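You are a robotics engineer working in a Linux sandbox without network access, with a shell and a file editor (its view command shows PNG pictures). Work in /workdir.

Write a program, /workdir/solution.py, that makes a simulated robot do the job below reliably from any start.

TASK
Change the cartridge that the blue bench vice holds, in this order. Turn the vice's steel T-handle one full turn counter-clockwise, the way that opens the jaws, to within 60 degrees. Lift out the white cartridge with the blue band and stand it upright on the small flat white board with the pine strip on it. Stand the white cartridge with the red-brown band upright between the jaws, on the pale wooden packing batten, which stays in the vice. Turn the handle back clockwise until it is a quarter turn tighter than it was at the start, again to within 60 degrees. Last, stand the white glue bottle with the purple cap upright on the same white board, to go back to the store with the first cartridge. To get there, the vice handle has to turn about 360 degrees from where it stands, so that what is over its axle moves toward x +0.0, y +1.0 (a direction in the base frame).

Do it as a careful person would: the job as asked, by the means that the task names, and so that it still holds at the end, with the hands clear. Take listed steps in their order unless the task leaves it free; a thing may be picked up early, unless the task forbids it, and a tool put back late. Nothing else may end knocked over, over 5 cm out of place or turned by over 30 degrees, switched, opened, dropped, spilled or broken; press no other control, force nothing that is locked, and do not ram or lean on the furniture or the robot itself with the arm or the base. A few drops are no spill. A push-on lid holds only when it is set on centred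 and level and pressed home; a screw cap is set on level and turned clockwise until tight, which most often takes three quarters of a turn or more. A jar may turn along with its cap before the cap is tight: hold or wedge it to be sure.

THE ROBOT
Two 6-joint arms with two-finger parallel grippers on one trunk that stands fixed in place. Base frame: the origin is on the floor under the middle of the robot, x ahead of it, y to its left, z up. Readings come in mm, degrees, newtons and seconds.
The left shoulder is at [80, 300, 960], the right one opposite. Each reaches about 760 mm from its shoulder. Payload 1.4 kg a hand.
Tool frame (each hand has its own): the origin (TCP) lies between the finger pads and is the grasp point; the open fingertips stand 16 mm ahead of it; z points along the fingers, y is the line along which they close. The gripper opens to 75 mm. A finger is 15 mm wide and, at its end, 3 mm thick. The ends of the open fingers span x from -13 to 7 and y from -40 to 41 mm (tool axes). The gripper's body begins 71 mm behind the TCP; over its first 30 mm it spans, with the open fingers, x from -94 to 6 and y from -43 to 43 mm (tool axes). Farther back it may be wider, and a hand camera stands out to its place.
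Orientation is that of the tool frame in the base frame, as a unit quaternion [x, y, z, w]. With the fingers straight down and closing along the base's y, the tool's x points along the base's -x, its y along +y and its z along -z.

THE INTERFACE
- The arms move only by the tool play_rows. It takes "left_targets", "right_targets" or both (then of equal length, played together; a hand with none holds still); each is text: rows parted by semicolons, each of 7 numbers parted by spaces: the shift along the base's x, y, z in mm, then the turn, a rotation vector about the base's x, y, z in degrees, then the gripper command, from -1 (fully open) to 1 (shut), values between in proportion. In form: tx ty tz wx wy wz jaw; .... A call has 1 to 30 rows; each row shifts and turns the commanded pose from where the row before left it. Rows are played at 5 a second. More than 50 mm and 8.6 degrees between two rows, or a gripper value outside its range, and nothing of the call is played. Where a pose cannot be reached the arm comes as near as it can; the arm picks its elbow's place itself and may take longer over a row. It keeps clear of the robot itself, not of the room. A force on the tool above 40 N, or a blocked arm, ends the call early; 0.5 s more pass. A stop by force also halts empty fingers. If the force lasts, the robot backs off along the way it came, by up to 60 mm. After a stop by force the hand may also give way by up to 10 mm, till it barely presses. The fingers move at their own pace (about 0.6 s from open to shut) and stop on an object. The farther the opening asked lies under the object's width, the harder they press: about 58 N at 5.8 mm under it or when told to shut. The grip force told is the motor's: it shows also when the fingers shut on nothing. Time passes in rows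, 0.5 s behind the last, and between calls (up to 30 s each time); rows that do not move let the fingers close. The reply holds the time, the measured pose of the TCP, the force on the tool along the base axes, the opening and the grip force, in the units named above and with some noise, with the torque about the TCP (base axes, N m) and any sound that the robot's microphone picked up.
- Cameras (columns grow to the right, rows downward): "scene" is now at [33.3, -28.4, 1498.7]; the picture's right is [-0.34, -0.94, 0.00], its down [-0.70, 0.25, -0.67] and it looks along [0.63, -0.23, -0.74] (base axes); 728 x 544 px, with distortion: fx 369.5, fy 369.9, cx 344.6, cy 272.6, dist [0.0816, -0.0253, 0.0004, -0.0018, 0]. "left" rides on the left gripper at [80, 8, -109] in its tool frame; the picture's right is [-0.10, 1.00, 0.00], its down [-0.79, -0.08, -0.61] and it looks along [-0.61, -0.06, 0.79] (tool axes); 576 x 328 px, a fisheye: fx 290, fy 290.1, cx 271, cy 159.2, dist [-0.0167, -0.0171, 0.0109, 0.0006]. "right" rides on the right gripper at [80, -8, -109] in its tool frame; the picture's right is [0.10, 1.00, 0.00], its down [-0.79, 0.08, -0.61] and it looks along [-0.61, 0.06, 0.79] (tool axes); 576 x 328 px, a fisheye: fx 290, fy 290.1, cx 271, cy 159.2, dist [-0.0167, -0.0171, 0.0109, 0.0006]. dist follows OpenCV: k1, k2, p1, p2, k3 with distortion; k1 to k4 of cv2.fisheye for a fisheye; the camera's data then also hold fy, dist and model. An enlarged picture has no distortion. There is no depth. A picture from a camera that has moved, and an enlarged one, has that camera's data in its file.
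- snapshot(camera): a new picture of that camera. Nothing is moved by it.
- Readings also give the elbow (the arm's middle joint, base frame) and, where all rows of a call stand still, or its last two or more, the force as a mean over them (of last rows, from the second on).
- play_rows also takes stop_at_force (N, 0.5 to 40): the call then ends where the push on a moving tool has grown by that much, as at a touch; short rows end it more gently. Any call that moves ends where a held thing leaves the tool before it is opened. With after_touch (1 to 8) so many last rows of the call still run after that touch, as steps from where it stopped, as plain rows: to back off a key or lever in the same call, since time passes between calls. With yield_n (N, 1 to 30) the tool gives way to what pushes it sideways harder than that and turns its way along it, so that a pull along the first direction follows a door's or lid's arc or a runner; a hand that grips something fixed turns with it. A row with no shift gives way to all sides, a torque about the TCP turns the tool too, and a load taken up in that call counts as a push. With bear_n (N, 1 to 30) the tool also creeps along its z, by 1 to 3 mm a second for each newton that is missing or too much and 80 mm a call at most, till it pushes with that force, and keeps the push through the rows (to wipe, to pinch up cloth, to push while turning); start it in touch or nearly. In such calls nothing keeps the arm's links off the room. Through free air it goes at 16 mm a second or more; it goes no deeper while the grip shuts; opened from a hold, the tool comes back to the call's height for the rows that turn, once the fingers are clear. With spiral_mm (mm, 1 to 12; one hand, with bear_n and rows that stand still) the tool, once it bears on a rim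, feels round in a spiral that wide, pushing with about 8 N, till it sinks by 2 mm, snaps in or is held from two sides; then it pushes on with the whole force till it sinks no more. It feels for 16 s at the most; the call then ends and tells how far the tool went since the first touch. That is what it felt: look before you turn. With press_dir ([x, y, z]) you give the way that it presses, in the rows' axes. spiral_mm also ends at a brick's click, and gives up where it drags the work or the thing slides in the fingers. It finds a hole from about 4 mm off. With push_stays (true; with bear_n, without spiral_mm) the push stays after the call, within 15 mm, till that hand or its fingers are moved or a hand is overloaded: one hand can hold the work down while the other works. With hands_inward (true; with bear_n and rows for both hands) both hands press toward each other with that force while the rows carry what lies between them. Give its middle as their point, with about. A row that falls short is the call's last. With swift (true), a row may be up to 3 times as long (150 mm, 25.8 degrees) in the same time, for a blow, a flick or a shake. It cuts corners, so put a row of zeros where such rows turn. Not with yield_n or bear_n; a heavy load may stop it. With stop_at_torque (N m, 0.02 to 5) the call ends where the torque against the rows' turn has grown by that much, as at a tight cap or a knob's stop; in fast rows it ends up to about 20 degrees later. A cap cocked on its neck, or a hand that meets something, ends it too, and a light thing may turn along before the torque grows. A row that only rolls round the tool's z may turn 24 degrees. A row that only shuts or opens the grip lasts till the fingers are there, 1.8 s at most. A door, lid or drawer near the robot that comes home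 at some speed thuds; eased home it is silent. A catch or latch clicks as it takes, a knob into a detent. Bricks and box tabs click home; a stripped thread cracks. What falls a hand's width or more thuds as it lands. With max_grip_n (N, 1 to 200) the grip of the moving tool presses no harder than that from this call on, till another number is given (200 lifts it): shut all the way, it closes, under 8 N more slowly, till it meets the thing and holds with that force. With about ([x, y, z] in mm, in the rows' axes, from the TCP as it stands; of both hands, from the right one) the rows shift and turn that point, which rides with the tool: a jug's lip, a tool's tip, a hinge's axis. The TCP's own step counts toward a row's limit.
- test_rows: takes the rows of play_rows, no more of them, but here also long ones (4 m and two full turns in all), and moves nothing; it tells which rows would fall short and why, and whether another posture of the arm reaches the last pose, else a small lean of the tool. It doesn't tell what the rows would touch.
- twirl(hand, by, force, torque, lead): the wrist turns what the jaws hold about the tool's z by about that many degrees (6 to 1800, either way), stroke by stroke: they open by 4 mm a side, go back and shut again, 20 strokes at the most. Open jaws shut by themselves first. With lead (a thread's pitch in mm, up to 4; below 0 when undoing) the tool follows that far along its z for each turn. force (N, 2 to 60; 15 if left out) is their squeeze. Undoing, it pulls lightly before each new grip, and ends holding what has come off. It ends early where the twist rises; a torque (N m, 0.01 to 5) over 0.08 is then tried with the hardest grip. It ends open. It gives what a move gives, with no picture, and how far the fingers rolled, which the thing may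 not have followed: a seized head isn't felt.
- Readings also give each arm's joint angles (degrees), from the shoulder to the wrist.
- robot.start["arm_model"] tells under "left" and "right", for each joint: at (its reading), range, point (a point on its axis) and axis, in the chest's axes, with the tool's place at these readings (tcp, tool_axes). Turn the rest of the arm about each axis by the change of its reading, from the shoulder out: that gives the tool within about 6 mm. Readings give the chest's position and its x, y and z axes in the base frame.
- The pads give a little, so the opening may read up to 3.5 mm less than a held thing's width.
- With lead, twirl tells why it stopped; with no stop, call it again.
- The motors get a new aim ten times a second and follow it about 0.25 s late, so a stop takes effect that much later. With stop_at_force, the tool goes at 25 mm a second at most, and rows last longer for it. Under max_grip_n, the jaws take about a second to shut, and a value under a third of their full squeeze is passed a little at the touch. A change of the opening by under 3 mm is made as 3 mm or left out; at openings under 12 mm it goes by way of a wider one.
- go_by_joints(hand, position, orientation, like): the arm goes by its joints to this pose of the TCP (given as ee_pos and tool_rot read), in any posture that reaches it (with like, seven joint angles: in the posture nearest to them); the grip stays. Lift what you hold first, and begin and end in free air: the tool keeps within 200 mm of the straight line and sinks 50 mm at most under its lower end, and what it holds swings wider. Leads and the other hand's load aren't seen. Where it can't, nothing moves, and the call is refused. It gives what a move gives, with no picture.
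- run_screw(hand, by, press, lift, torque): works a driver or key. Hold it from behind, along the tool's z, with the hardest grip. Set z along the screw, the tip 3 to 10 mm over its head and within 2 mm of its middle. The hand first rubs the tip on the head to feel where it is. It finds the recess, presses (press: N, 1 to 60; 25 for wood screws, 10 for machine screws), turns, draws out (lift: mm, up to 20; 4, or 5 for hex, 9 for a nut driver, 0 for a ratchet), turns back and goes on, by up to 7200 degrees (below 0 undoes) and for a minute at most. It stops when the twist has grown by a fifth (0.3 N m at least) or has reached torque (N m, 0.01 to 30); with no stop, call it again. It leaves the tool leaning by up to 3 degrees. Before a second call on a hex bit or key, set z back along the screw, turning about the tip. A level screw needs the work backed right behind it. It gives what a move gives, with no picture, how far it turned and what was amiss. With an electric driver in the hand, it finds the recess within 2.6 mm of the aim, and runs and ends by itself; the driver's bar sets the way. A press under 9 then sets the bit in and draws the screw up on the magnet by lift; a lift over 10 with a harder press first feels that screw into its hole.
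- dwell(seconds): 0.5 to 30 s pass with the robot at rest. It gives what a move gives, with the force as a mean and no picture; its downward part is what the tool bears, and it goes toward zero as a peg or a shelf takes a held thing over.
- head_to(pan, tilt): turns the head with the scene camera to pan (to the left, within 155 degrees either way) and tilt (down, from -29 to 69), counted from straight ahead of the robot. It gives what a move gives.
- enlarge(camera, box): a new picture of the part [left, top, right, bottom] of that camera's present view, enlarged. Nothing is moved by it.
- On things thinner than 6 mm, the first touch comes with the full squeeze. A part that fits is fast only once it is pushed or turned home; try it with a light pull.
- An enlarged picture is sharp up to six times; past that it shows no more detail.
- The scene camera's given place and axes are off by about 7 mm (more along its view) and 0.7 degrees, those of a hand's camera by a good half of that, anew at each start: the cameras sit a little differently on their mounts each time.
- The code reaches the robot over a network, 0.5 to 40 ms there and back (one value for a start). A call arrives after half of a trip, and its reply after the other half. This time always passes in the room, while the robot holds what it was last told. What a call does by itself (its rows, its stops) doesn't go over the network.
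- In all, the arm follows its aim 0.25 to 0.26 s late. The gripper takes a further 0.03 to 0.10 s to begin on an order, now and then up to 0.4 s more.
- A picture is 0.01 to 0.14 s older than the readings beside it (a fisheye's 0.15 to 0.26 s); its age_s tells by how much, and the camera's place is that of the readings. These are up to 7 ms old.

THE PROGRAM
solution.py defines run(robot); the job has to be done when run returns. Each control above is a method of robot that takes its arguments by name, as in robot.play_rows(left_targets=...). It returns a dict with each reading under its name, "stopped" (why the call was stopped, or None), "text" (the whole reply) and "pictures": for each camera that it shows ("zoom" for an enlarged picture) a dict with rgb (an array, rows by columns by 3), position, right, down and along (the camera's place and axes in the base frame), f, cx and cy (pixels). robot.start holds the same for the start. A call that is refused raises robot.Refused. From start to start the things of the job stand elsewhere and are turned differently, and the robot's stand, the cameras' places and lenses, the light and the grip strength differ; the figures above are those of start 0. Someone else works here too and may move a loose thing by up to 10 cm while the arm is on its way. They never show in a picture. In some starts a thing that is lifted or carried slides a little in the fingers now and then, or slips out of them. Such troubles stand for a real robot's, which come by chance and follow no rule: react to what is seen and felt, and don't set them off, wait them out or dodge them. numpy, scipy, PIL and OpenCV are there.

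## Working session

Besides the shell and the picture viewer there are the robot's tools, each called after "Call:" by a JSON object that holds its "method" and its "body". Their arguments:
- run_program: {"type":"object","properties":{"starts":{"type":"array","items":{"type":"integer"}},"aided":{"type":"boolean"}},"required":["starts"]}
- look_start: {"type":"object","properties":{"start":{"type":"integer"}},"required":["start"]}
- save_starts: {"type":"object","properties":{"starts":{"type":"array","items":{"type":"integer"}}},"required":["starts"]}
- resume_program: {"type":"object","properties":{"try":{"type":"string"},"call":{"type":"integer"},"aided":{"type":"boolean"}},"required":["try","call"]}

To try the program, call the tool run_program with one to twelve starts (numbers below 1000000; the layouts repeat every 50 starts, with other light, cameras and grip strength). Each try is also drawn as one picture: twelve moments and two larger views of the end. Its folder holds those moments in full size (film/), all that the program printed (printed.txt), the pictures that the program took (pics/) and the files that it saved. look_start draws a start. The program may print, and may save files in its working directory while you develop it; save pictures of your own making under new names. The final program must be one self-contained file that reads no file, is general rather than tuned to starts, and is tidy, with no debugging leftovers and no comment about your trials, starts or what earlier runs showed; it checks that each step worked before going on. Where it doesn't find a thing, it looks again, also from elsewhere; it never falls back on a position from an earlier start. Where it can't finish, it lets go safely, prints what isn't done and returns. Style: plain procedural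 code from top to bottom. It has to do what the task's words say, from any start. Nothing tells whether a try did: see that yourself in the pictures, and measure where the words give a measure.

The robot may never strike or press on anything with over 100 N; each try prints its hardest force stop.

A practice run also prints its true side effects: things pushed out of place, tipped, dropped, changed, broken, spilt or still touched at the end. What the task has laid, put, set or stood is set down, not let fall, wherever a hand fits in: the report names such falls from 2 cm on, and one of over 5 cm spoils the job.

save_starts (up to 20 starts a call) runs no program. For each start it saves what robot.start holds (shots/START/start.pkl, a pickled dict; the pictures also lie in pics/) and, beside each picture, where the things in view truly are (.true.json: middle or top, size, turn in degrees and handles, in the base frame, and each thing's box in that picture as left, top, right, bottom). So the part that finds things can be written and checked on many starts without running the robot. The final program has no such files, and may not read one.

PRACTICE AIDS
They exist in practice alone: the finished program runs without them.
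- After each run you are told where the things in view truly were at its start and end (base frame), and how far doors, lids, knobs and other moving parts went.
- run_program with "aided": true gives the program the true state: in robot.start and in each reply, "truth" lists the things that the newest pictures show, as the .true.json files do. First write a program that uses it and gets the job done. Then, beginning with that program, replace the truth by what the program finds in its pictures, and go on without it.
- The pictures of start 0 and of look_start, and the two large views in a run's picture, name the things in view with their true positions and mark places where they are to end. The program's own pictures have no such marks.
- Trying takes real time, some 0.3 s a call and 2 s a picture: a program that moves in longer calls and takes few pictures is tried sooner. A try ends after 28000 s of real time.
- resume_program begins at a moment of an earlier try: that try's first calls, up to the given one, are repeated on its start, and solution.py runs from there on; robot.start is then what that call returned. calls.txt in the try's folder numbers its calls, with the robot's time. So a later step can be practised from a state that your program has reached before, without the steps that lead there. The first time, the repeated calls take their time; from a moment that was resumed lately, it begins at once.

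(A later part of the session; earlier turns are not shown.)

```bash
cd /workdir; ls; wc -l parts/*.py; cat parts/10_kin.py parts/20_plan.py parts/30_move.py
```

```text
dev
parts
pics
runs
shots
solution.py
start0
v
  122 parts/10_kin.py
  101 parts/20_plan.py
  139 parts/30_move.py
   79 parts/40_world.py
  151 parts/50_grip.py
  148 parts/60_fit.py
   53 parts/62_models.py
  323 parts/64_look.py
  167 parts/70_handle.py
  265 parts/80_steps.py
 1548 total
import cv2
import numpy as np
from scipy.spatial import ConvexHull
from scipy.sparse.csgraph import dijkstra
from scipy.spatial.transform import Rotation

UP = np.array([0.0, 0.0, 1.0])


class Trouble(Exception):
    """A step can't be finished."""


class Slipped(Exception):
    """What a hand was carrying has left its fingers."""


# ---------------------------------------------------------------- arm geometry
# Joint vectors are (base yaw, shoulder, elbow, wrist pitch, wrist yaw, roll) in degrees,
# with the same signs for both arms. Lengths are in mm.

SIDE = {"left": 1, "right": -1}
OTHER = {"left": "right", "right": "left"}
UPPER_ARM, WRIST_LINK = 264.0, 74.0
FOREARM = np.array([-60.0, 0.0, 245.0])
HAND = np.array([44.0, 0.0, 166.3])
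JOINT_LOW = np.array([-145.0, -88.0, 22.0, -88.0, -88.0, -118.0])
JOINT_HIGH = np.array([145.0, 118.0, 175.0, 88.0, 88.0, 118.0])
JOINT_SPRING = np.radians([80.0, 80.0, 80.0, 10.0, 10.0, 10.0])  # N m a degree
FULL_OPENING = 75.0


def turn(axis, degrees):
    """Rotation matrix (or a stack of them) about axis 0, 1 or 2."""
    a = np.radians(degrees)
    i, j = (axis + 1) % 3, (axis + 2) % 3
    rot = np.zeros(np.shape(a) + (3, 3))
    rot[..., axis, axis] = 1
    rot[..., i, i] = rot[..., j, j] = np.cos(a)
    rot[..., j, i] = np.sin(a)
    rot[..., i, j] = -np.sin(a)
    return rot


def spin(vector):
    return Rotation.from_rotvec(vector, degrees=True).as_matrix()


def spin_between(a, b):
    """Rotation vector in degrees that takes orientation a to b."""
    return Rotation.from_matrix(b @ np.swapaxes(a, -1, -2)).as_rotvec(degrees=True)


def unit(v):
    return v / np.maximum(np.linalg.norm(v, axis=-1, keepdims=True), 1e-9)


def wrap(degrees, period=360.0):
    return (degrees + period / 2) % period - period / 2


def heading(v):
    return np.degrees(np.arctan2(v[1], v[0]))


def aim(yaw, pitch):
    """Tool orientation that points along yaw, pitch below the level, and closes level."""
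    return turn(2, yaw) @ turn(1, 90.0 + pitch)


def arm_base(hand):
    return np.array([60.0, 300.0 * SIDE[hand], 960.0])


def link_frames(hand, q):
    """(origin, rotation) of upper arm, forearm, wrist and tool, for one or many joint vectors."""
    q = np.asarray(q, float)
    base = turn(2, q[..., 0])
    shoulder = arm_base(hand) + 20.0 * base[..., 0]
    upper = base @ turn(1, q[..., 1])
    elbow = shoulder + UPPER_ARM * upper[..., 2]
    fore = upper @ turn(1, q[..., 2])
    wrist = elbow + fore @ FOREARM
    link = fore @ turn(1, q[..., 3])
    tool = link @ turn(0, -q[..., 4]) @ turn(2, q[..., 5])
    tcp = wrist + WRIST_LINK * link[..., 2] + tool @ HAND
    return [(shoulder, upper), (elbow, fore), (wrist, link), (tcp, tool)]


def solve_joints(hand, tcp, rot):
    """Joint vectors for one or many tool poses; nan where the pose is out of reach."""
    d = tcp - rot @ HAND - arm_base(hand)
    yaw = np.degrees(np.arctan2(d[..., 1], d[..., 0]))
    m = turn(2, -yaw) @ rot
    side = np.degrees(np.arcsin(np.clip(m[..., 1, 2], -1, 1)))
    tip = np.degrees(np.arctan2(m[..., 0, 2], m[..., 2, 2]))
    rest = turn(0, side) @ turn(1, -tip) @ m
    roll = np.degrees(np.arctan2(rest[..., 1, 0], rest[..., 0, 0]))
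    out = np.hypot(d[..., 0], d[..., 1]) - 20.0 - WRIST_LINK * np.sin(np.radians(tip))
    rise = d[..., 2] - WRIST_LINK * np.cos(np.radians(tip))
    fore = np.linalg.norm(FOREARM)
    c = (out ** 2 + rise ** 2 - UPPER_ARM ** 2 - fore ** 2) / (2 * UPPER_ARM * fore)
    bend = np.arccos(np.where(np.abs(c) < 1, c, np.nan))
    elbow = np.degrees(bend + np.arctan2(-FOREARM[0], FOREARM[2]))
    shoulder = np.degrees(np.arctan2(out, rise) - np.arctan2(fore * np.sin(bend), UPPER_ARM + fore * np.cos(bend)))
    return np.stack([yaw, shoulder, elbow, wrap(tip - shoulder - elbow), side, roll], -1)


def joint_room(q):
    """Degrees left to the nearest joint limit; negative when out of reach."""
    return np.nan_to_num(np.minimum(q - JOINT_LOW, JOINT_HIGH - q), nan=-90.0).min(-1)


def joint_lead(hand, q, point, force):
    """Degrees by which the soft joints must be sent ahead to exert a force (N) at a point of the tool."""
    (shoulder, upper), (elbow, _), (wrist, link), (tcp, tool) = link_frames(hand, q)
    centre, across = tcp - tool @ HAND, upper[..., 1]
    axles = [(arm_base(hand), UP), (shoulder, across), (elbow, across), (wrist, across),
             (centre, -link[..., 0]), (centre, tool[..., 2])]
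    torques = [np.sum(axis * np.cross(tcp + tool @ point - on_axle, force), -1) for on_axle, axis in axles]
    return np.stack(torques, -1) / 1000 / JOINT_SPRING


# ---------------------------------------------------------------- clearance and paths
# An obstacle is ("box", middle, rotation, half sizes) or ("rod", end, other end, radius).

# The arm as balls: (link, x, y, z, radius) in the frames of link_frames.
ARM_BALLS = [(0, 0, 0, 120, 45), (0, 0, 0, 190, 45), (0, 0, 0, 264, 55),
             (1, -45, 0, 40, 50), (1, -60, 0, 100, 38), (1, -60, 0, 150, 35), (1, -60, 0, 200, 35), (1, -60, 0, 245, 42),
             (2, -55, 0, 35, 35), (2, -62, 0, 74, 42), (2, 0, 0, 35, 36), (2, 0, 0, 74, 36),
             (3, -44, 0, -135, 32), (3, -44, 0, -105, 32), (3, -80, 0, -100, 24),
             (3, -74, 26, -84, 22), (3, -74, -26, -84, 22), (3, -44, 26, -84, 20), (3, -44, -26, -84, 20),
             (3, -12, 26, -82, 20), (3, -12, -26, -82, 20),
             (3, 5, 0, -125, 12), (3, 30, 0, -123, 12), (3, 55, 0, -121, 12), (3, 86, 0, -117, 24)]
# One finger as balls: (x, distance outside its pad, z, radius).
FINGER_BALLS = [(-3, 2, 9, 8), (-6, 4, -8, 11), (-3, 8, -30, 12), (-27, 7, -28, 12),
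                (0, 12, -52, 14), (-28, 12, -58, 15), (-55, 12, -58, 15), (-78, 12, -62, 15)]
STAND = np.array([[-70.0, -435.0, 0.0], [160.0, 435.0, 856.0]])
OWN_BODY = [("box", STAND.mean(0), np.eye(3), (STAND[1] - STAND[0]) / 2),
            ("rod", np.array([0.0, 0.0, 850.0]), np.array([0.0, 0.0, 1520.0]), 60.0)]


def arm_balls(hand, q, opening, load=()):
    """Centres (n, balls, 3), radii and link numbers; load holds (x, y, z, radius) in the tool frame."""
    fingers = [(3, x, side * (opening / 2 + y), z, r) for x, y, z, r in FINGER_BALLS for side in (1, -1)]
    table = np.array(ARM_BALLS + fingers + [(3, *ball) for ball in load], float)
    frames = link_frames(hand, np.atleast_2d(q))
    centres = [origin[:, None] + table[table[:, 0] == k, 1:4] @ np.swapaxes(rot, 1, 2)
               for k, (origin, rot) in enumerate(frames)]
    return np.concatenate(centres, 1), table[:, 4], table[:, 0]


def distance_to(obstacle, points):
    kind, a, b, size = obstacle
    if kind == "box":
        over = np.abs((points - a) @ b) - size
        return np.linalg.norm(np.maximum(over, 0), axis=-1) + np.minimum(over.max(-1), 0)
    along = np.clip(np.sum((points - a) * (b - a), -1) / np.sum((b - a) ** 2, -1), 0, 1)
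    return np.linalg.norm(points - a - along[..., None] * (b - a), axis=-1) - size


def clearance(hand, q, obstacles, opening, load=()):
    """Least distance between the arm and the obstacles or its own body, for each joint vector."""
    q = np.atleast_2d(q)
    centres, radii, links = arm_balls(hand, np.nan_to_num(q), opening, load)
    least = np.full(len(q), 200.0)
    for obstacle in list(obstacles) + OWN_BODY:
        least = np.minimum(least, (distance_to(obstacle, centres) - radii).min(1))
    tool, tool_radii = centres[:, links == 3], radii[links == 3]
    foot = ("rod", arm_base(hand) - 100 * UP, arm_base(hand) + 10 * UP, 52.0)
    least = np.minimum(least, (distance_to(foot, tool) - tool_radii).min(1))
    for k in range(3):
        least = np.minimum(least, (np.linalg.norm(tool - centres[:, k:k + 1], axis=-1) - tool_radii - radii[k]).min(1))
    return least


def blend(a, b, step):
    """Evenly spaced vectors from a to b, at most step apart in each part."""
    return np.linspace(a, b, int(np.ceil(np.max(np.abs(b - a) / step))) + 2)


def find_route(start, goal, samples, step, room, margin):
    """Corners of a short route over sample states, on which room(states) stays above the margin.

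    Near its two ends the route needs no more room than the ends themselves have."""
    end_room = room(np.array([start, goal])) - 2.0
    nodes = np.vstack([start, goal, samples[room(samples) > margin + 5]])
    lengths = np.linalg.norm((nodes[:, None] - nodes[None]) / step, axis=-1) + 8.0
    clear = set()
    for _ in range(1500):
        before = dijkstra(lengths, indices=1, return_predecessors=True)[1]
        if before[0] < 0:
            break
        route = [0]
        while route[-1] != 1:
            route.append(before[route[-1]])
        for a, b in zip(route, route[1:]):
            if (a, b) not in clear:
                states = blend(nodes[a], nodes[b], step)
                away = np.linalg.norm((states[:, None] - nodes[None, :2]) / step, axis=-1)
                need = np.minimum(margin, (end_room + 1.5 * np.maximum(away - 2, 0)).min(1))
                if np.any(room(states) < need):
                    lengths[a, b] = lengths[b, a] = 0
                    break
                clear.add((a, b))
        else:
            return nodes[route]
    return None


def joint_route(hand, start, goal, obstacles, opening):
    """Legs of joint vectors that take the empty hand from start to goal, or None."""
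    step = np.array([1.2, 1.2, 1.5, 2.5, 3.0, 4.0])
    rng = np.random.default_rng(1)
    for margin, spread in ((35.0, 1.0), (22.0, 1.5), (12.0, 2.0)):
        samples = start + rng.uniform(0, 1, (260, 1)).round(0) * (goal - start) * rng.uniform(0.4, 1, (260, 1))
        samples += rng.normal(size=(260, 6)) * rng.uniform(0.2, spread, (260, 1)) * [18, 22, 22, 22, 15, 15]
        samples = np.clip(samples, JOINT_LOW + 5, JOINT_HIGH - 5)
        corners = find_route(start, goal, samples, step, lambda q: clearance(hand, q, obstacles, opening), margin)
        if corners is not None:
            return [blend(a, b, step) for a, b in zip(corners, corners[1:])]
    return None


# ---------------------------------------------------------------- moving
# The job is a dict: the robot, its last readings, each hand's jaw command and what is known of the things.

BRISK, CALM, SLOW = (42.0, 7.5), (24.0, 4.5), (9.0, 2.0)  # mm and degrees a row


def act(job, control, **arguments):
    reply = getattr(job["robot"], control)(**arguments)
    if "time_s" in reply:
        job["reading"] = reply
    return reply


def joints(job, hand):
    j, side = job["reading"][hand + "_joint angles"], SIDE[hand]
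    return np.array([-side * j[0], j[1], j[3], j[4], side * (j[5] - 90), -side * j[6]])


def pose(job, hand):
    reading = job["reading"]
    return np.array(reading[hand + "_ee_pos"]), Rotation.from_quat(reading[hand + "_tool_rot"]).as_matrix()


def opening(job, hand):
    return job["reading"][hand + "_gripper_width"]


def holds(job, hand, name):
    least, greatest = LOOSE[name]["widths"]
    return least - 6 < opening(job, hand) < greatest + 4


def play(job, hand, rows):
    """Plays rows of shift and turn with the hand's jaw command; tells why it was stopped, or None."""
    jaw = 1 - 2 * job["jaw"][hand] / FULL_OPENING
    for first in range(0, len(rows), 30):
        text = "; ".join(" ".join(f"{x:.3f}" for x in (*row, jaw)) for row in rows[first:first + 30])
        stopped = act(job, "play_rows", **{hand + "_targets": text})["stopped"]
        if stopped:
            return stopped
    return None


def set_jaws(job, hand, width):
    job["jaw"][hand] = width
    play(job, hand, np.zeros((3, 6)))
    return opening(job, hand)


def rows_along(tcps, rots, speed):
    """Rows that follow a finely sampled leg of tool poses, easing in and out."""
    steps = np.hstack([np.diff(tcps, axis=0), spin_between(rots[:-1], rots[1:])])
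    cost = np.maximum(np.linalg.norm(steps[:, :3], axis=1) / speed[0], np.linalg.norm(steps[:, 3:], axis=1) / speed[1])
    covered = np.concatenate([[0], np.cumsum(cost + 1e-9)])
    count = int(np.ceil(covered[-1] + 1.3))
    share = np.minimum(np.minimum(np.arange(1, count + 1), np.arange(count, 0, -1)) * 0.4 + 0.15, 1.0)
    at = np.interp(np.concatenate([[0], np.cumsum(share)]) / share.sum() * covered[-1], covered, np.arange(len(covered)))
    index = np.minimum(at.astype(int), len(steps) - 1)
    part = (at - index)[:, None] * steps[index]
    tcps, rots = tcps[index] + part[:, :3], spin(part[:, 3:]) @ rots[index]
    return np.hstack([np.diff(tcps, axis=0), spin_between(rots[:-1], rots[1:])])


def follow(job, hand, legs, speed, force=None):
    """Plays legs of joint vectors, leading the joints by what the hand's force bends them.

    A new force takes over from the old one along the first leg. A carrying move ends with a nudge up and back,
    which takes up the joints' friction."""
    point, old = job["push"][hand]
    new = old if force is None else force
    job["push"][hand] = (point, new)
    rows = []
    for leg in legs:
        led = leg + joint_lead(hand, leg, point, np.linspace(old, new, len(leg)))
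        rows.append(rows_along(*link_frames(hand, led)[3], speed))
        old = new
    if job["load"] and force is None:
        rows.append(np.outer([10.0, -10.0], np.append(UP, np.zeros(3))))
    stopped = play(job, hand, np.vstack(rows + [np.zeros((1, 6))]))
    if job["load"] and not holds(job, hand, job["load"]):
        raise Slipped
    return stopped


def straight(hand, start, goal):
    """Joint vectors on the straight way between two tool poses."""
    swing = spin_between(start[1], goal[1])
    count = int(max(np.linalg.norm(goal[0] - start[0]) / 8, np.linalg.norm(swing) / 2)) + 3
    share = np.linspace(0, 1, count)[:, None]
    return solve_joints(hand, start[0] + share * (goal[0] - start[0]), spin(share * swing) @ start[1])


def move_to(job, hand, tcp, rot, speed=CALM, force=None):
    leg = straight(hand, pose(job, hand), (tcp, rot))
    return "out of reach" if np.isnan(leg).any() else follow(job, hand, [leg], speed, force)


def settle_at(job, hand, tcp, rot, within=2.0):
    """Takes out what the soft joints fall short by, but doesn't keep pushing down or sideways against something."""
    added = np.zeros(3)
    for _ in range(4):
        now, now_rot = pose(job, hand)
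        there = np.linalg.norm(tcp - now) < within and np.linalg.norm(spin_between(now_rot, rot)) < 1.2
        if there or np.linalg.norm(np.minimum(added, [np.inf, np.inf, 0])) > 30:
            break
        added += 0.8 * (tcp - now)
        move_to(job, hand, now + 0.8 * (tcp - now), spin(0.7 * spin_between(now_rot, rot)) @ now_rot)


def travel(job, hand, goal, obstacles):
    """Takes the empty hand round the obstacles to a joint vector."""
    for _ in range(3):
        width = max(opening(job, hand), job["jaw"][hand])
        legs = joint_route(hand, joints(job, hand), goal, obstacles, width) if joint_room(goal) > -5 else None
        if legs is None:
            raise Trouble(f"no clear way for the {hand} arm")
        follow(job, hand, legs, BRISK)
        if np.abs(joints(job, hand) - goal).max() < 8:
            return
    raise Trouble(f"the {hand} arm doesn't get where it should")


def rise_clear(job, hand):
    """Lifts a hand above all things on the bench, staying over the spot that it covers now."""
    middle = np.array([-44.0, 0.0, -85.0])
    tcp, rot = pose(job, hand)
    centre, yaw, pitch, leg = tcp + rot @ middle, heading(-rot[:, 0]), 0.0, [joints(job, hand)]
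    for height in np.arange(centre[2] + 6, 1235, 6):
        while pitch < 90:
            tipped = spin(-pitch * turn(2, yaw)[:, 1]) @ rot
            q = solve_joints(hand, np.array([*centre[:2], height]) - tipped @ middle, tipped)
            if joint_room(q) > 4:
                leg.append(q)
                break
            pitch += 0.5
    job["jaw"][hand] = 0.0
    follow(job, hand, [np.array(leg)], CALM)
```

```bash
cd /workdir; cat parts/40_world.py parts/50_grip.py
```

```text
# ---------------------------------------------------------------- the things of the job
# The vice's frame lies on the floor under the middle of the slot: x along the screw toward the bench, y along the jaws.
# The board's frame lies on the floor under its middle: x across the strip, away from the vice, y along the strip.

BENCH_TOP, BOARD_TOP, BATTEN_TOP = 860.0, 877.0, 823.0
HUB = np.array([-186.0, 0.0, 777.0])
KNOB_RADIUS, SCREW_LEAD = 82.0, 4.0
# For each loose thing: its height and radius, how high it is gripped, its least and greatest width there, where that
# lies in the tool frame, the pitches at which the hand can take it, its weight (N) and how high that acts.
CARTRIDGE = dict(height=235.0, radius=24.0, grip=172.0, widths=(45.0, 48.0), pinch=np.array([-6.0, 0.0, -12.0]),
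                 pitches=(0.0, 8.0, 16.0, 24.0, 32.0, 40.0), weight=4.0, middle=110.0)
BOTTLE = dict(height=175.0, radius=33.0, grip=76.0, widths=(41.0, 68.0), pinch=np.array([-6.0, 0.0, 0.0]),
              pitches=(16.0, 22.0, 28.0, 34.0), weight=3.3, middle=60.0)
LOOSE = {"blue": CARTRIDGE, "red": CARTRIDGE, "bottle": BOTTLE}
PARKED = {hand: np.array([108.0 * SIDE[hand], 12.0, 85.0, 45.0, 0.0, 0.0]) for hand in SIDE}
WORK_SPACE = ("box", np.array([900.0, 0.0, 550.0]), np.eye(3), np.array([650.0, 900.0, 550.0]))
TITLE = {"blue": "blue-band cartridge", "red": "red-band cartridge", "bottle": "glue bottle"}


def block(frame, low, high):
    low, high = np.array(low, float), np.array(high, float)
    return ("box", frame[0] + frame[1] @ ((low + high) / 2), frame[1], (high - low) / 2)


def lies_within(frame, point, half_sizes):
    return bool(np.all(np.abs((point - frame[0]) @ frame[1])[:2] < half_sizes))


def level_under(job, point):
    if lies_within(job["vice"], point, (30, 130)):
        return BATTEN_TOP
    return BOARD_TOP if lies_within(job["board"], point, (100, 150)) else BENCH_TOP


def knob_at(frame, angle):
    """A knob of the T-handle; the angle counts from the top, the way that opens the jaws."""
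    return frame[0] + (HUB + turn(0, -np.asarray(angle, float)) @ (KNOB_RADIUS * UP)) @ frame[1].T


def thing_rods(name, foot):
    radius, height = LOOSE[name]["radius"], LOOSE[name]["height"]
    if name == "bottle":
        return [("rod", foot + 15 * UP, foot + 95 * UP, radius), ("rod", foot, foot + (height - 8) * UP, 13.0)]
    return [("rod", foot + 12 * UP, foot + (height - 26) * UP, radius)]


def obstacles(job, hand, without=(), offset=np.zeros(3)):
    """All that a hand has to keep off; the offset is how far things seem shifted by its readings."""
    vice, board = [(origin + offset, rot) for origin, rot in (job["vice"], job["board"])]
    found = [block((offset, np.eye(3)), *STAND),
             block(vice, (38, -380, 0), (2000, 700, BENCH_TOP)),
             block(vice, (-118, -90, 750), (-54, 90, 806)),
             block(vice, (-58, -90, 760), (38, 90, BENCH_TOP)),
             block(vice, (-27, -130, 760), (38, 130, BATTEN_TOP)),
             block(board, (-100, -150, 0), (100, 150, BOARD_TOP)),
             block(board, (-22, -110, 0), (22, 110, BOARD_TOP + 18)),
             block(board, (-100, -360, 0), (300, -150, 970)),
             block(board, (120, -500, 0), (1500, 500, 1060))]
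    if "handle" not in without:
        found.append(("rod", knob_at(vice, job["handle"]), knob_at(vice, job["handle"] + 180), 14.0))
        found.append(("rod", vice[0] + vice[1] @ HUB, vice[0] + HUB[2] * UP, 14.0))
    for name, foot in job["foot"].items():
        if name not in without:
            found += thing_rods(name, foot + offset)
    centres, radii, _ = arm_balls(OTHER[hand], PARKED[OTHER[hand]], FULL_OPENING)
    return found + [("rod", centres[0, a], centres[0, b], 55.0) for a, b in ((0, 2), (3, 7), (7, 12))]


def park(job, hand):
    travel(job, hand, PARKED[hand], obstacles(job, hand, offset=job["offset"][hand]))
    job["offset"][hand] = np.zeros(3)


def clear_arms(job):
    """Takes both arms out of the camera's way, high over whatever is on the bench."""
    for hand in SIDE:
        rise_clear(job, hand)
        travel(job, hand, PARKED[hand], [WORK_SPACE])

# ---------------------------------------------------------------- choosing grips
# A hold is the foot of a thing in the tool frame and the orientation of the tool that, at yaw 0, keeps the thing upright.

BACK_OFF = 85.0
# A spot is a side of the board's strip (0 for the vice's slot) and a distance along it.
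BOARD_SPOTS = [(-1, along) for along in (-105, -55, 0, 25, 55, 105, 120)] + [(1, along) for along in (-105, 0, 105)]
SLOT_SPOTS, RELAY_SPOTS = [(0, 12), (0, -12)], [(0, 62), (0, -62)]
GOALS = {"blue": BOARD_SPOTS, "red": SLOT_SPOTS, "bottle": BOARD_SPOTS}


def planned_hold(name, pitch):
    rot = aim(0.0, pitch)
    return LOOSE[name]["pinch"] - LOOSE[name]["grip"] * rot.T @ UP, rot


def holding_pose(hold, foot, yaw):
    """Tool pose that has a held thing stand upright at a place; foot and yaw may be stacks."""
    rot = turn(2, yaw) @ hold[1]
    return foot - rot @ hold[0], rot


def way_out(yaw, slope):
    """The step by which the open fingers leave a thing."""
    return -BACK_OFF * aim(yaw, slope)[..., 2]


def best_stance(hand, hold, feet, blockers, wanted_yaw, askew_cost):
    """(merit, yaw, slope of the way out) for a hand that comes to a thing at feet[0] and moves it through the other feet.

    It costs merit to point across the wanted yaw, or to carry with the arm almost stretched."""
    direct, pitch = heading(feet[0] - arm_base(hand)), round(np.degrees(np.arcsin(-hold[1][2, 2])))
    yaws = direct + np.arange(-75.0, 76.0, 7.5)
    held = np.array([solve_joints(hand, *holding_pose(hold, foot, yaws)) for foot in feet])
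    best, in_reach = (-np.inf, direct, pitch), joint_room(held).min(0) > 0
    if not in_reach.any():
        return best
    yaws, held = yaws[in_reach], held[:, in_reach]
    room = clearance(hand, held.reshape(-1, 6), blockers, 60.0).reshape(len(feet), -1).min(0)
    merit = np.minimum(room, 4 * joint_room(held).min(0))
    cost = askew_cost * np.minimum(np.abs(wrap(yaws - wanted_yaw, 180)) / 45, 1) ** 2 + 0.06 * np.abs(yaws - direct)
    cost += np.interp(held[..., 2].min(0), (20, 48, 62), (63, 7, 0))
    tcp, rot = holding_pose(hold, feet[0], yaws)
    for slope in {0, pitch, pitch + 25}:
        out = np.array([solve_joints(hand, tcp + share * way_out(yaws, slope), rot) for share in (0, 0.33, 0.67, 1)])
        room = clearance(hand, out.reshape(-1, 6), blockers, FULL_OPENING).reshape(4, -1).min(0)
        total = np.minimum(np.minimum(merit, room), 4 * joint_room(out).min(0))
        total = np.where(total > 4, np.minimum(total, 35 + 0.1 * total) - cost - 0.08 * abs(slope - pitch), -np.inf)
        best = max(best, (total.max(), yaws[total.argmax()], slope))
    return best


def goal_feet(job, name, spot):
    """The way of a thing's foot from where it is to stand out into the free air; the slot is left by its nearer end."""
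    side, along = spot
    if side == 0:
        frame, slide, end = job["vice"], BATTEN_TOP + 17, np.sign(along)
        way = [(-1, along, BATTEN_TOP), (-2, along, slide), (-2, 80 * end, slide), (-2, 108 * end, slide),
               (-4, 128 * end, slide), (-4, 128 * end, BENCH_TOP + 40)]
    else:
        frame, across = job["board"], side * (66 if name == "bottle" else 62)
        way = [(across, along, BOARD_TOP), (across, along, BOARD_TOP + 45)]
    return frame[0] + np.array(way) @ frame[1].T


def lift_feet(foot):
    return np.array([foot, [*foot[:2], max(foot[2] + 30, BENCH_TOP + 35)]])


def put_stance(job, hand, name, hold, feet, offset=np.zeros(3)):
    """The best stance in which to set a thing down, its merit capped by the room between it and the other things."""
    others = [rod for other, foot in job["foot"].items() if other != name for rod in thing_rods(other, foot)]
    free = min([distance_to(rod, feet + 50 * UP).min() - LOOSE[name]["radius"] for rod in others] + [99])
    if free < 10:
        return -np.inf, 0.0, 0.0
    merit, yaw, slope = best_stance(hand, hold, feet + offset, obstacles(job, hand, (name,), offset),
                                    heading(job["board"][1][:, 1]), 5.0 * (name == "bottle"))
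    return min(merit, 0.8 * free), yaw, slope


def grip_options(job, name):
    """Ways to move a thing on from where it stands, the best first.

    The blue cartridge may first go toward an end of the slot, where the other hand reaches it."""
    options, relay = [], name == "blue" and lies_within(job["vice"], job["foot"][name], (30, 35))
    for hand in SIDE:
        blockers = obstacles(job, hand, (name,))
        for pitch in LOOSE[name]["pitches"]:
            hold = planned_hold(name, pitch)
            take = best_stance(hand, hold, lift_feet(job["foot"][name]), blockers, job["bottle yaw"], 18.0 * (name == "bottle"))
            for spot in GOALS[name] + RELAY_SPOTS * relay if np.isfinite(take[0]) else ():
                put = put_stance(job, hand, name, hold, goal_feet(job, name, spot))[0]
                merit = min(take[0], put, 150 - abs(spot[1])) + 0.1 * (take[0] + put) - 0.1 * abs(pitch - 20)
                merit -= 12 * (spot[0] > 0) + 28 * (spot in RELAY_SPOTS)
                if np.isfinite(merit):
                    options.append(dict(merit=merit, hand=hand, pitch=pitch, yaw=take[1], slope=take[2], spot=spot))
    return sorted(options, key=lambda option: -option["merit"])


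def later_merit(job, blue_foot):
    """How well the red cartridge and then the bottle can be moved with the blue cartridge standing at a place."""
    later, total = {**job, "foot": {**job["foot"], "blue": blue_foot}}, 0.0
    for name in ("red", "bottle"):
        total += best_option(later, name)[0] if name in job["foot"] else 0.0
        later["foot"]["red"] = goal_feet(job, "red", SLOT_SPOTS[0])[0]
    return total


def best_option(job, name, failed=()):
    """(merit, option) of the best way to move a thing on, if possible unlike those that failed; there may be no option.

    A spot for the blue cartridge costs what it takes from the later steps."""
    options, best, tried = grip_options(job, name), (-np.inf, None), set()
    unhindered = later_merit(job, -1000 * UP) if name == "blue" else 0.0
    for option in [option for option in options if (option["hand"], option["pitch"]) not in failed] or options:
        merit, spot, foot = option["merit"], option["spot"], goal_feet(job, name, option["spot"])[0]
        if spot in tried or merit <= best[0]:
            continue
        tried.add(spot)
        if spot in RELAY_SPOTS:
            merit = min(merit, best_option({**job, "foot": {**job["foot"], name: foot}}, name)[0] - 5)
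        elif name == "blue":
            merit -= unhindered - later_merit(job, foot)
        best = max(best, (merit, option), key=lambda pair: pair[0])
    return max(best[0], -60.0), best[1]


def carry_route(hand, name, hold, start, goal, blockers):
    """Legs of joint vectors that carry an upright thing; start and goal are (x, y, z of its foot, yaw)."""
    size = LOOSE[name]
    load = [(*(hold[0] + z * hold[1].T @ UP), size["radius"] + 2)
            for z in np.arange(size["radius"] - 3, size["height"] - 15, 30.0)]

    def to_joints(states):
        return solve_joints(hand, *holding_pose(hold, states[:, :3], states[:, 3]))

    def room(states):
        q = to_joints(states)
        return np.minimum(clearance(hand, q, blockers, size["widths"][1], load), 8 * joint_room(q))

    step = np.array([10.0, 10.0, 7.0, 3.0])
    rng = np.random.default_rng(2)
    goal = np.append(goal[:3], start[3] + wrap(goal[3] - start[3]))
    for margin, spread in ((28.0, 1.0), (18.0, 1.6), (10.0, 2.4)):
        samples = start + rng.uniform(-0.1, 1.1, (400, 1)) * (goal - start)
        samples += rng.normal(size=(400, 4)) * rng.uniform(0.2, spread, (400, 1)) * [90, 90, 0, 20]
        samples[:, 2] = BENCH_TOP + 45 + rng.exponential(30 * spread ** 2, 400)
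        corners = find_route(start, goal, samples, step, room, margin)
        if corners is not None:
            return [to_joints(blend(a, b, step)) for a, b in zip(corners, corners[1:])]
    return None
```

```bash
cd /workdir; cat parts/80_steps.py
```

```text
# ---------------------------------------------------------------- moving a thing

def held_foot(job, hand, hold):
    tcp, rot = pose(job, hand)
    return tcp + rot @ hold[0]


def grip(job, hand, name):
    """Shuts the fingers on a standing thing, anew while that turns it straighter between them."""
    width = set_jaws(job, hand, 0.0)
    for _ in range(4):
        if not holds(job, hand, name) or width < LOOSE[name]["widths"][0] + 1.5:
            break
        set_jaws(job, hand, min(width + 12, FULL_OPENING))
        before, width = width, set_jaws(job, hand, 0.0)
        note('  again', before, width) #DEBUG
        if width > before - 0.5:
            break
    return holds(job, hand, name)


def take(job, name, option, leeway):
    """Grips a standing thing, led by the hand's camera; returns the hold, or None if that fails.

    A thing that shows farther from its place than the leeway may have been moved, and is left for a new look."""
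    hand, foot, size = option["hand"], job["foot"][name], LOOSE[name]
    tcp, rot = holding_pose(planned_hold(name, option["pitch"]), foot, option["yaw"])
    out, error = way_out(option["yaw"], option["slope"]), np.zeros(6)
    ready = tcp + out + 20 * UP * (joint_room(solve_joints(hand, tcp + out + 20 * UP, rot)) > 0)
    job["jaw"][hand] = FULL_OPENING
    travel(job, hand, solve_joints(hand, ready, rot), obstacles(job, hand))
    settle_at(job, hand, ready, rot, 6.0)
    for doubt, share in ((1.0, 0.7), (0.4, 0.0)):
        seen = see_by_hand(job, hand, name, lambda angle: placed(thing_model(name), foot, turn(2, job["bottle yaw"] + angle)),
                           error, doubt)
        if seen is None or np.linalg.norm(seen[0][:2]) > leeway:
            break
        error = seen[0]
        job["offset"][hand] = error[:3]
        goal = tcp + error[:3] + share * out, spin(error[3:] * [1, 1, 0]) @ rot
        if move_to(job, hand, *goal):
            break
        settle_at(job, hand, *goal, 3.0)
    else:
        if grip(job, hand, name):
            note('  gripped', opening(job, hand), joints(job, hand), option["yaw"], job["bottle yaw"]) #DEBUG
            now, held = pose(job, hand)
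            pinch = held.T @ (foot + error[:3] + size["grip"] * UP - now) * [1, 0, 1]
            return pinch - size["grip"] * held.T @ UP, turn(2, -option["yaw"]) @ held
        set_jaws(job, hand, FULL_OPENING)
    move_to(job, hand, tcp + error[:3] + out, rot)
    return None


def bring(job, hand, hold, foot, yaw, within=3.0):
    """Takes a held thing straight to a place; tells whether it got there."""
    tcp, rot = holding_pose(hold, foot, yaw)
    move_to(job, hand, tcp, rot, SLOW)
    settle_at(job, hand, tcp, rot, within)
    note('   off', held_foot(job, hand, hold) - foot) #DEBUG
    return np.linalg.norm(held_foot(job, hand, hold) - foot) < 12


def lift(job, hand, name, hold, foot, yaw):
    """Takes over the weight of the gripped thing and raises its foot to a place; tells whether it got there."""
    job["push"][hand] = (hold[0] + LOOSE[name]["middle"] * hold[1].T @ UP, job["push"][hand][1])
    leg = straight(hand, pose(job, hand), holding_pose(hold, foot, yaw))
    if not np.isnan(leg).any():
        follow(job, hand, [np.array([leg[0]] * 6), leg], (14.0, 2.0), LOOSE[name]["weight"] * UP)
    settle_at(job, hand, *holding_pose(hold, foot, yaw), 7.0)
    note('   lifted', held_foot(job, hand, hold) - foot) #DEBUG
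    return np.linalg.norm(held_foot(job, hand, hold) - foot) < 15


def lower_until_standing(job, hand, weight, most):
    """Lets the weight of the held thing down on what lies under it, at most so far down; tells whether it came to stand."""
    (point, force), lowest = job["push"][hand], pose(job, hand)[0][2] - most
    for _ in range(7):
        q, height = joints(job, hand), pose(job, hand)[0][2]
        if height < lowest:
            break
        step = -0.6 * weight * UP
        free_fall = height - link_frames(hand, q + joint_lead(hand, q, point, step))[3][0][2]
        force = force + step
        follow(job, hand, [np.array([q] * 6)], (4.0, 1.0), force)
        note('   lower', free_fall, height - pose(job, hand)[0][2], force[2]) #DEBUG
        if force[2] < 0 and height - pose(job, hand)[0][2] < 0.2 * free_fall:
            return True
    return False


def set_down(job, hand, name, hold, feet, yaw, sight):
    """Takes a held thing from feet[-1] down to feet[0]; tells whether it stands there, or else backs out with it.

    The height at which it touches sets the hand's offset right, along the line of sight if the thing was seen."""
    offset, number = job["offset"][hand], len(feet) - 1
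    while number > 0 and bring(job, hand, hold, feet[number] + offset, yaw):
        number -= 1
    for tolerance in (6.0, 9.0, 12.0) if number == 0 else ():
        bring(job, hand, hold, feet[0] + offset + 4 * UP, yaw)
        standing = lower_until_standing(job, hand, LOOSE[name]["weight"], 30.0)
        miss = held_foot(job, hand, hold) - feet[0] - offset
        note('   stands off', miss) #DEBUG
        if standing and np.linalg.norm(miss) < tolerance:
            job["offset"][hand] = offset
            return True
        trusted = standing and (sight is not None or abs(offset[2] + miss[2] - job["offset"][hand][2]) < 13)
        offset = offset + trusted * miss[2] * (UP if sight is None or feet[0][2] < BENCH_TOP else sight)
        lift(job, hand, name, hold, feet[1] + offset, yaw)
        if not trusted:
            break
    for foot in feet[number + 1:]:
        bring(job, hand, hold, foot + offset, yaw)
    return False


def held_yaw(job, hand, hold):
    return heading((pose(job, hand)[1] @ hold[1].T)[:, 0])


def let_go(job, hand, name, hold, slope):
    """Opens the fingers and draws them back from a thing."""
    yaw = held_yaw(job, hand, hold)
    job["foot"][name] = held_foot(job, hand, hold) - job["offset"][hand]
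    job["foot"][name][2] = level_under(job, job["foot"][name])
    job["push"][hand] = (np.zeros(3), np.zeros(3))
    set_jaws(job, hand, FULL_OPENING)
    move_to(job, hand, pose(job, hand)[0] + way_out(yaw, slope), turn(2, yaw) @ hold[1])


def plan_carry(job, hand, name, hold, start, places):
    """Feet, yaw, slope and route for the first of the places to which the held thing can be taken, or None."""
    offset = job["offset"][hand]
    for feet in places:
        merit, yaw, slope = put_stance(job, hand, name, hold, feet, offset)
        if np.isfinite(merit):
            legs = carry_route(hand, name, hold, start + np.append(offset, 0), np.append(feet[-1] + offset, yaw),
                               obstacles(job, hand, (name,), offset))
            if legs is not None:
                return feet, yaw, slope, legs
    return None


def carry(job, name, option, hold):
    """Takes the gripped thing to its goal and lets go of it there; if it won't stand there, where it came from."""
    hand, pitch, slope, feet = option["hand"], option["pitch"], option["slope"], lift_feet(job["foot"].pop(name))
    home, standing = goal_feet(job, name, SLOT_SPOTS[0]) if name == "blue" else feet, True
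    spots = sorted({option["spot"], *GOALS[name]}, key=lambda spot: np.abs(np.subtract(spot, option["spot"])) @ [100, 1])
    spots.sort(key=lambda spot: -min(put_stance(job, hand, name, hold, goal_feet(job, name, spot), job["offset"][hand])[0], 12))
    start, job["load"] = np.append(feet[-1], option["yaw"]), name
    try:
        for attempt in range(6):
            places = [goal_feet(job, name, spot) for spot in spots if attempt < 4] + [home] * (not standing)
            plan = plan_carry(job, hand, name, hold, start, places)
            if plan is None:
                break
            standing = False
            if not lift(job, hand, name, hold, start[:3] + job["offset"][hand], start[3]):
                continue
            feet, yaw, slope, legs = plan
            note(' carry', name, feet[0], yaw, slope, len(legs)) #DEBUG
            if not follow(job, hand, legs, CALM) and bring(job, hand, hold, feet[-1] + job["offset"][hand], yaw, 5.0):
                hold = see_sag(job, hand, hold, pitch) if name == "bottle" else see_slide(job, hand, name, hold, pitch)
                note('hover', name, hand, hold, held_foot(job, hand, hold)) #DEBUG
                sight = see_held(job, hand, name, held_foot(job, hand, hold), yaw)
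                if feet[0][2] < BOARD_TOP or not board_has_moved(job):
                    standing = set_down(job, hand, name, hold, feet, yaw, sight)
                    if standing:
                        break
                    spots = spots[1:] + spots[:1]
            start = np.append(held_foot(job, hand, hold) - job["offset"][hand], held_yaw(job, hand, hold))
            start[2] = max(start[2], feet[-1][2])
    except Slipped:
        print(f"The {TITLE[name]} has slipped out of the fingers.")
        standing = opening(job, hand) < 8
    job["load"] = None
    if not standing:
        lower_until_standing(job, hand, LOOSE[name]["weight"], 100.0)
    let_go(job, hand, name, hold, slope)


def in_place(job, name):
    """Whether a thing was last seen standing where the job wants it."""
    frame, reach = (job["vice"], (12, 65)) if name == "red" else (job["board"], (88, 138))
    return name in job["foot"] and lies_within(frame, job["foot"][name], reach)


def move_thing(job, name):
    """Moves a thing till it is seen standing at its goal."""
    failed = []
    for _ in range(6):
        survey(job)
        if name not in job["foot"]:
            raise Trouble(f"the {TITLE[name]} isn't seen standing anywhere")
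        if in_place(job, name):
            return
        option = best_option(job, name, failed[1:])[1]
        if option is None:
            raise Trouble(f"no hand can take the {TITLE[name]} to its place")
        note(name, option) #DEBUG
        hold = take(job, name, option, 50.0 if failed else 20.0)
        failed.append((option["hand"], option["pitch"]))
        if hold is not None:
            carry(job, name, option, hold)
        park(job, option["hand"])
    raise Trouble(f"the {TITLE[name]} doesn't get to its place")


# ---------------------------------------------------------------- the job

def check_places(job, names):
    """Looks at the things once more, and takes back to the board what doesn't stand on it any longer."""
    if not in_place(job, "red"):
        raise Trouble(f"the {TITLE['red']} isn't seen between the jaws")
    for name in names:
        if not in_place(job, name):
            move_thing(job, name)


def withdraw(job, hand):
    """Lets a hand set down and let go of what it holds, and takes it out of the way where there is a clear way."""
    job["load"] = None
    try:
        if job["jaw"][hand] == 0 and opening(job, hand) > 8:
            if opening(job, hand) > 30:
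                lower_until_standing(job, hand, CARTRIDGE["weight"], 100.0)
            job["push"][hand] = (np.zeros(3), np.zeros(3))
            set_jaws(job, hand, FULL_OPENING)
            tcp, rot = pose(job, hand)
            move_to(job, hand, tcp - KNOB_BACK_OFF * rot[:, 2], rot)
        if "board" in job:
            park(job, hand)
    except (Trouble, job["robot"].Refused) as trouble:
        print(f"The {hand} arm stays where it is, as {trouble}.")


STEPS = [("opening the vice by a full turn", turn_handle, 360.0),
         ("standing the blue-band cartridge on the board", move_thing, "blue"),
         ("standing the red-band cartridge between the jaws", move_thing, "red"),
         ("closing the vice a quarter turn tighter than it was", turn_handle, -90.0),
         ("standing the glue bottle on the board", move_thing, "bottle"),
         ("making sure that all still stands in its place", check_places, ("blue", "bottle"))]


def run(robot):
    job = {"robot": robot, "reading": robot.start, "foot": {}, "load": None, "bottle yaw": 0.0, "crank force": 7.0,
           "middle": turn(2, robot.start["head pan, tilt"][0]) @ [550.0, 0.0, 900.0],
           "jaw": {hand: FULL_OPENING for hand in SIDE}, "push": {hand: (np.zeros(3), np.zeros(3)) for hand in SIDE},
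           "offset": {hand: np.zeros(3) for hand in SIDE}, "handle error": {hand: np.zeros(6) for hand in SIDE}}
    job["mount"] = {"scene": np.zeros(3), **{hand: see_mount(job, hand) for hand in SIDE}}
    left_to_do = list(STEPS)
    try:
        clear_arms(job)
        find_vice(job)
        survey(job)
        see_handle(job)
        while left_to_do:
            _, step, argument = left_to_do[0]
            step(job, argument)
            left_to_do.pop(0)
    except (Trouble, robot.Refused) as trouble:
        print(f"Stopped, as {trouble}. Not done: {', '.join(title for title, _, _ in left_to_do)}.")
        for hand in SIDE:
            withdraw(job, hand)
```

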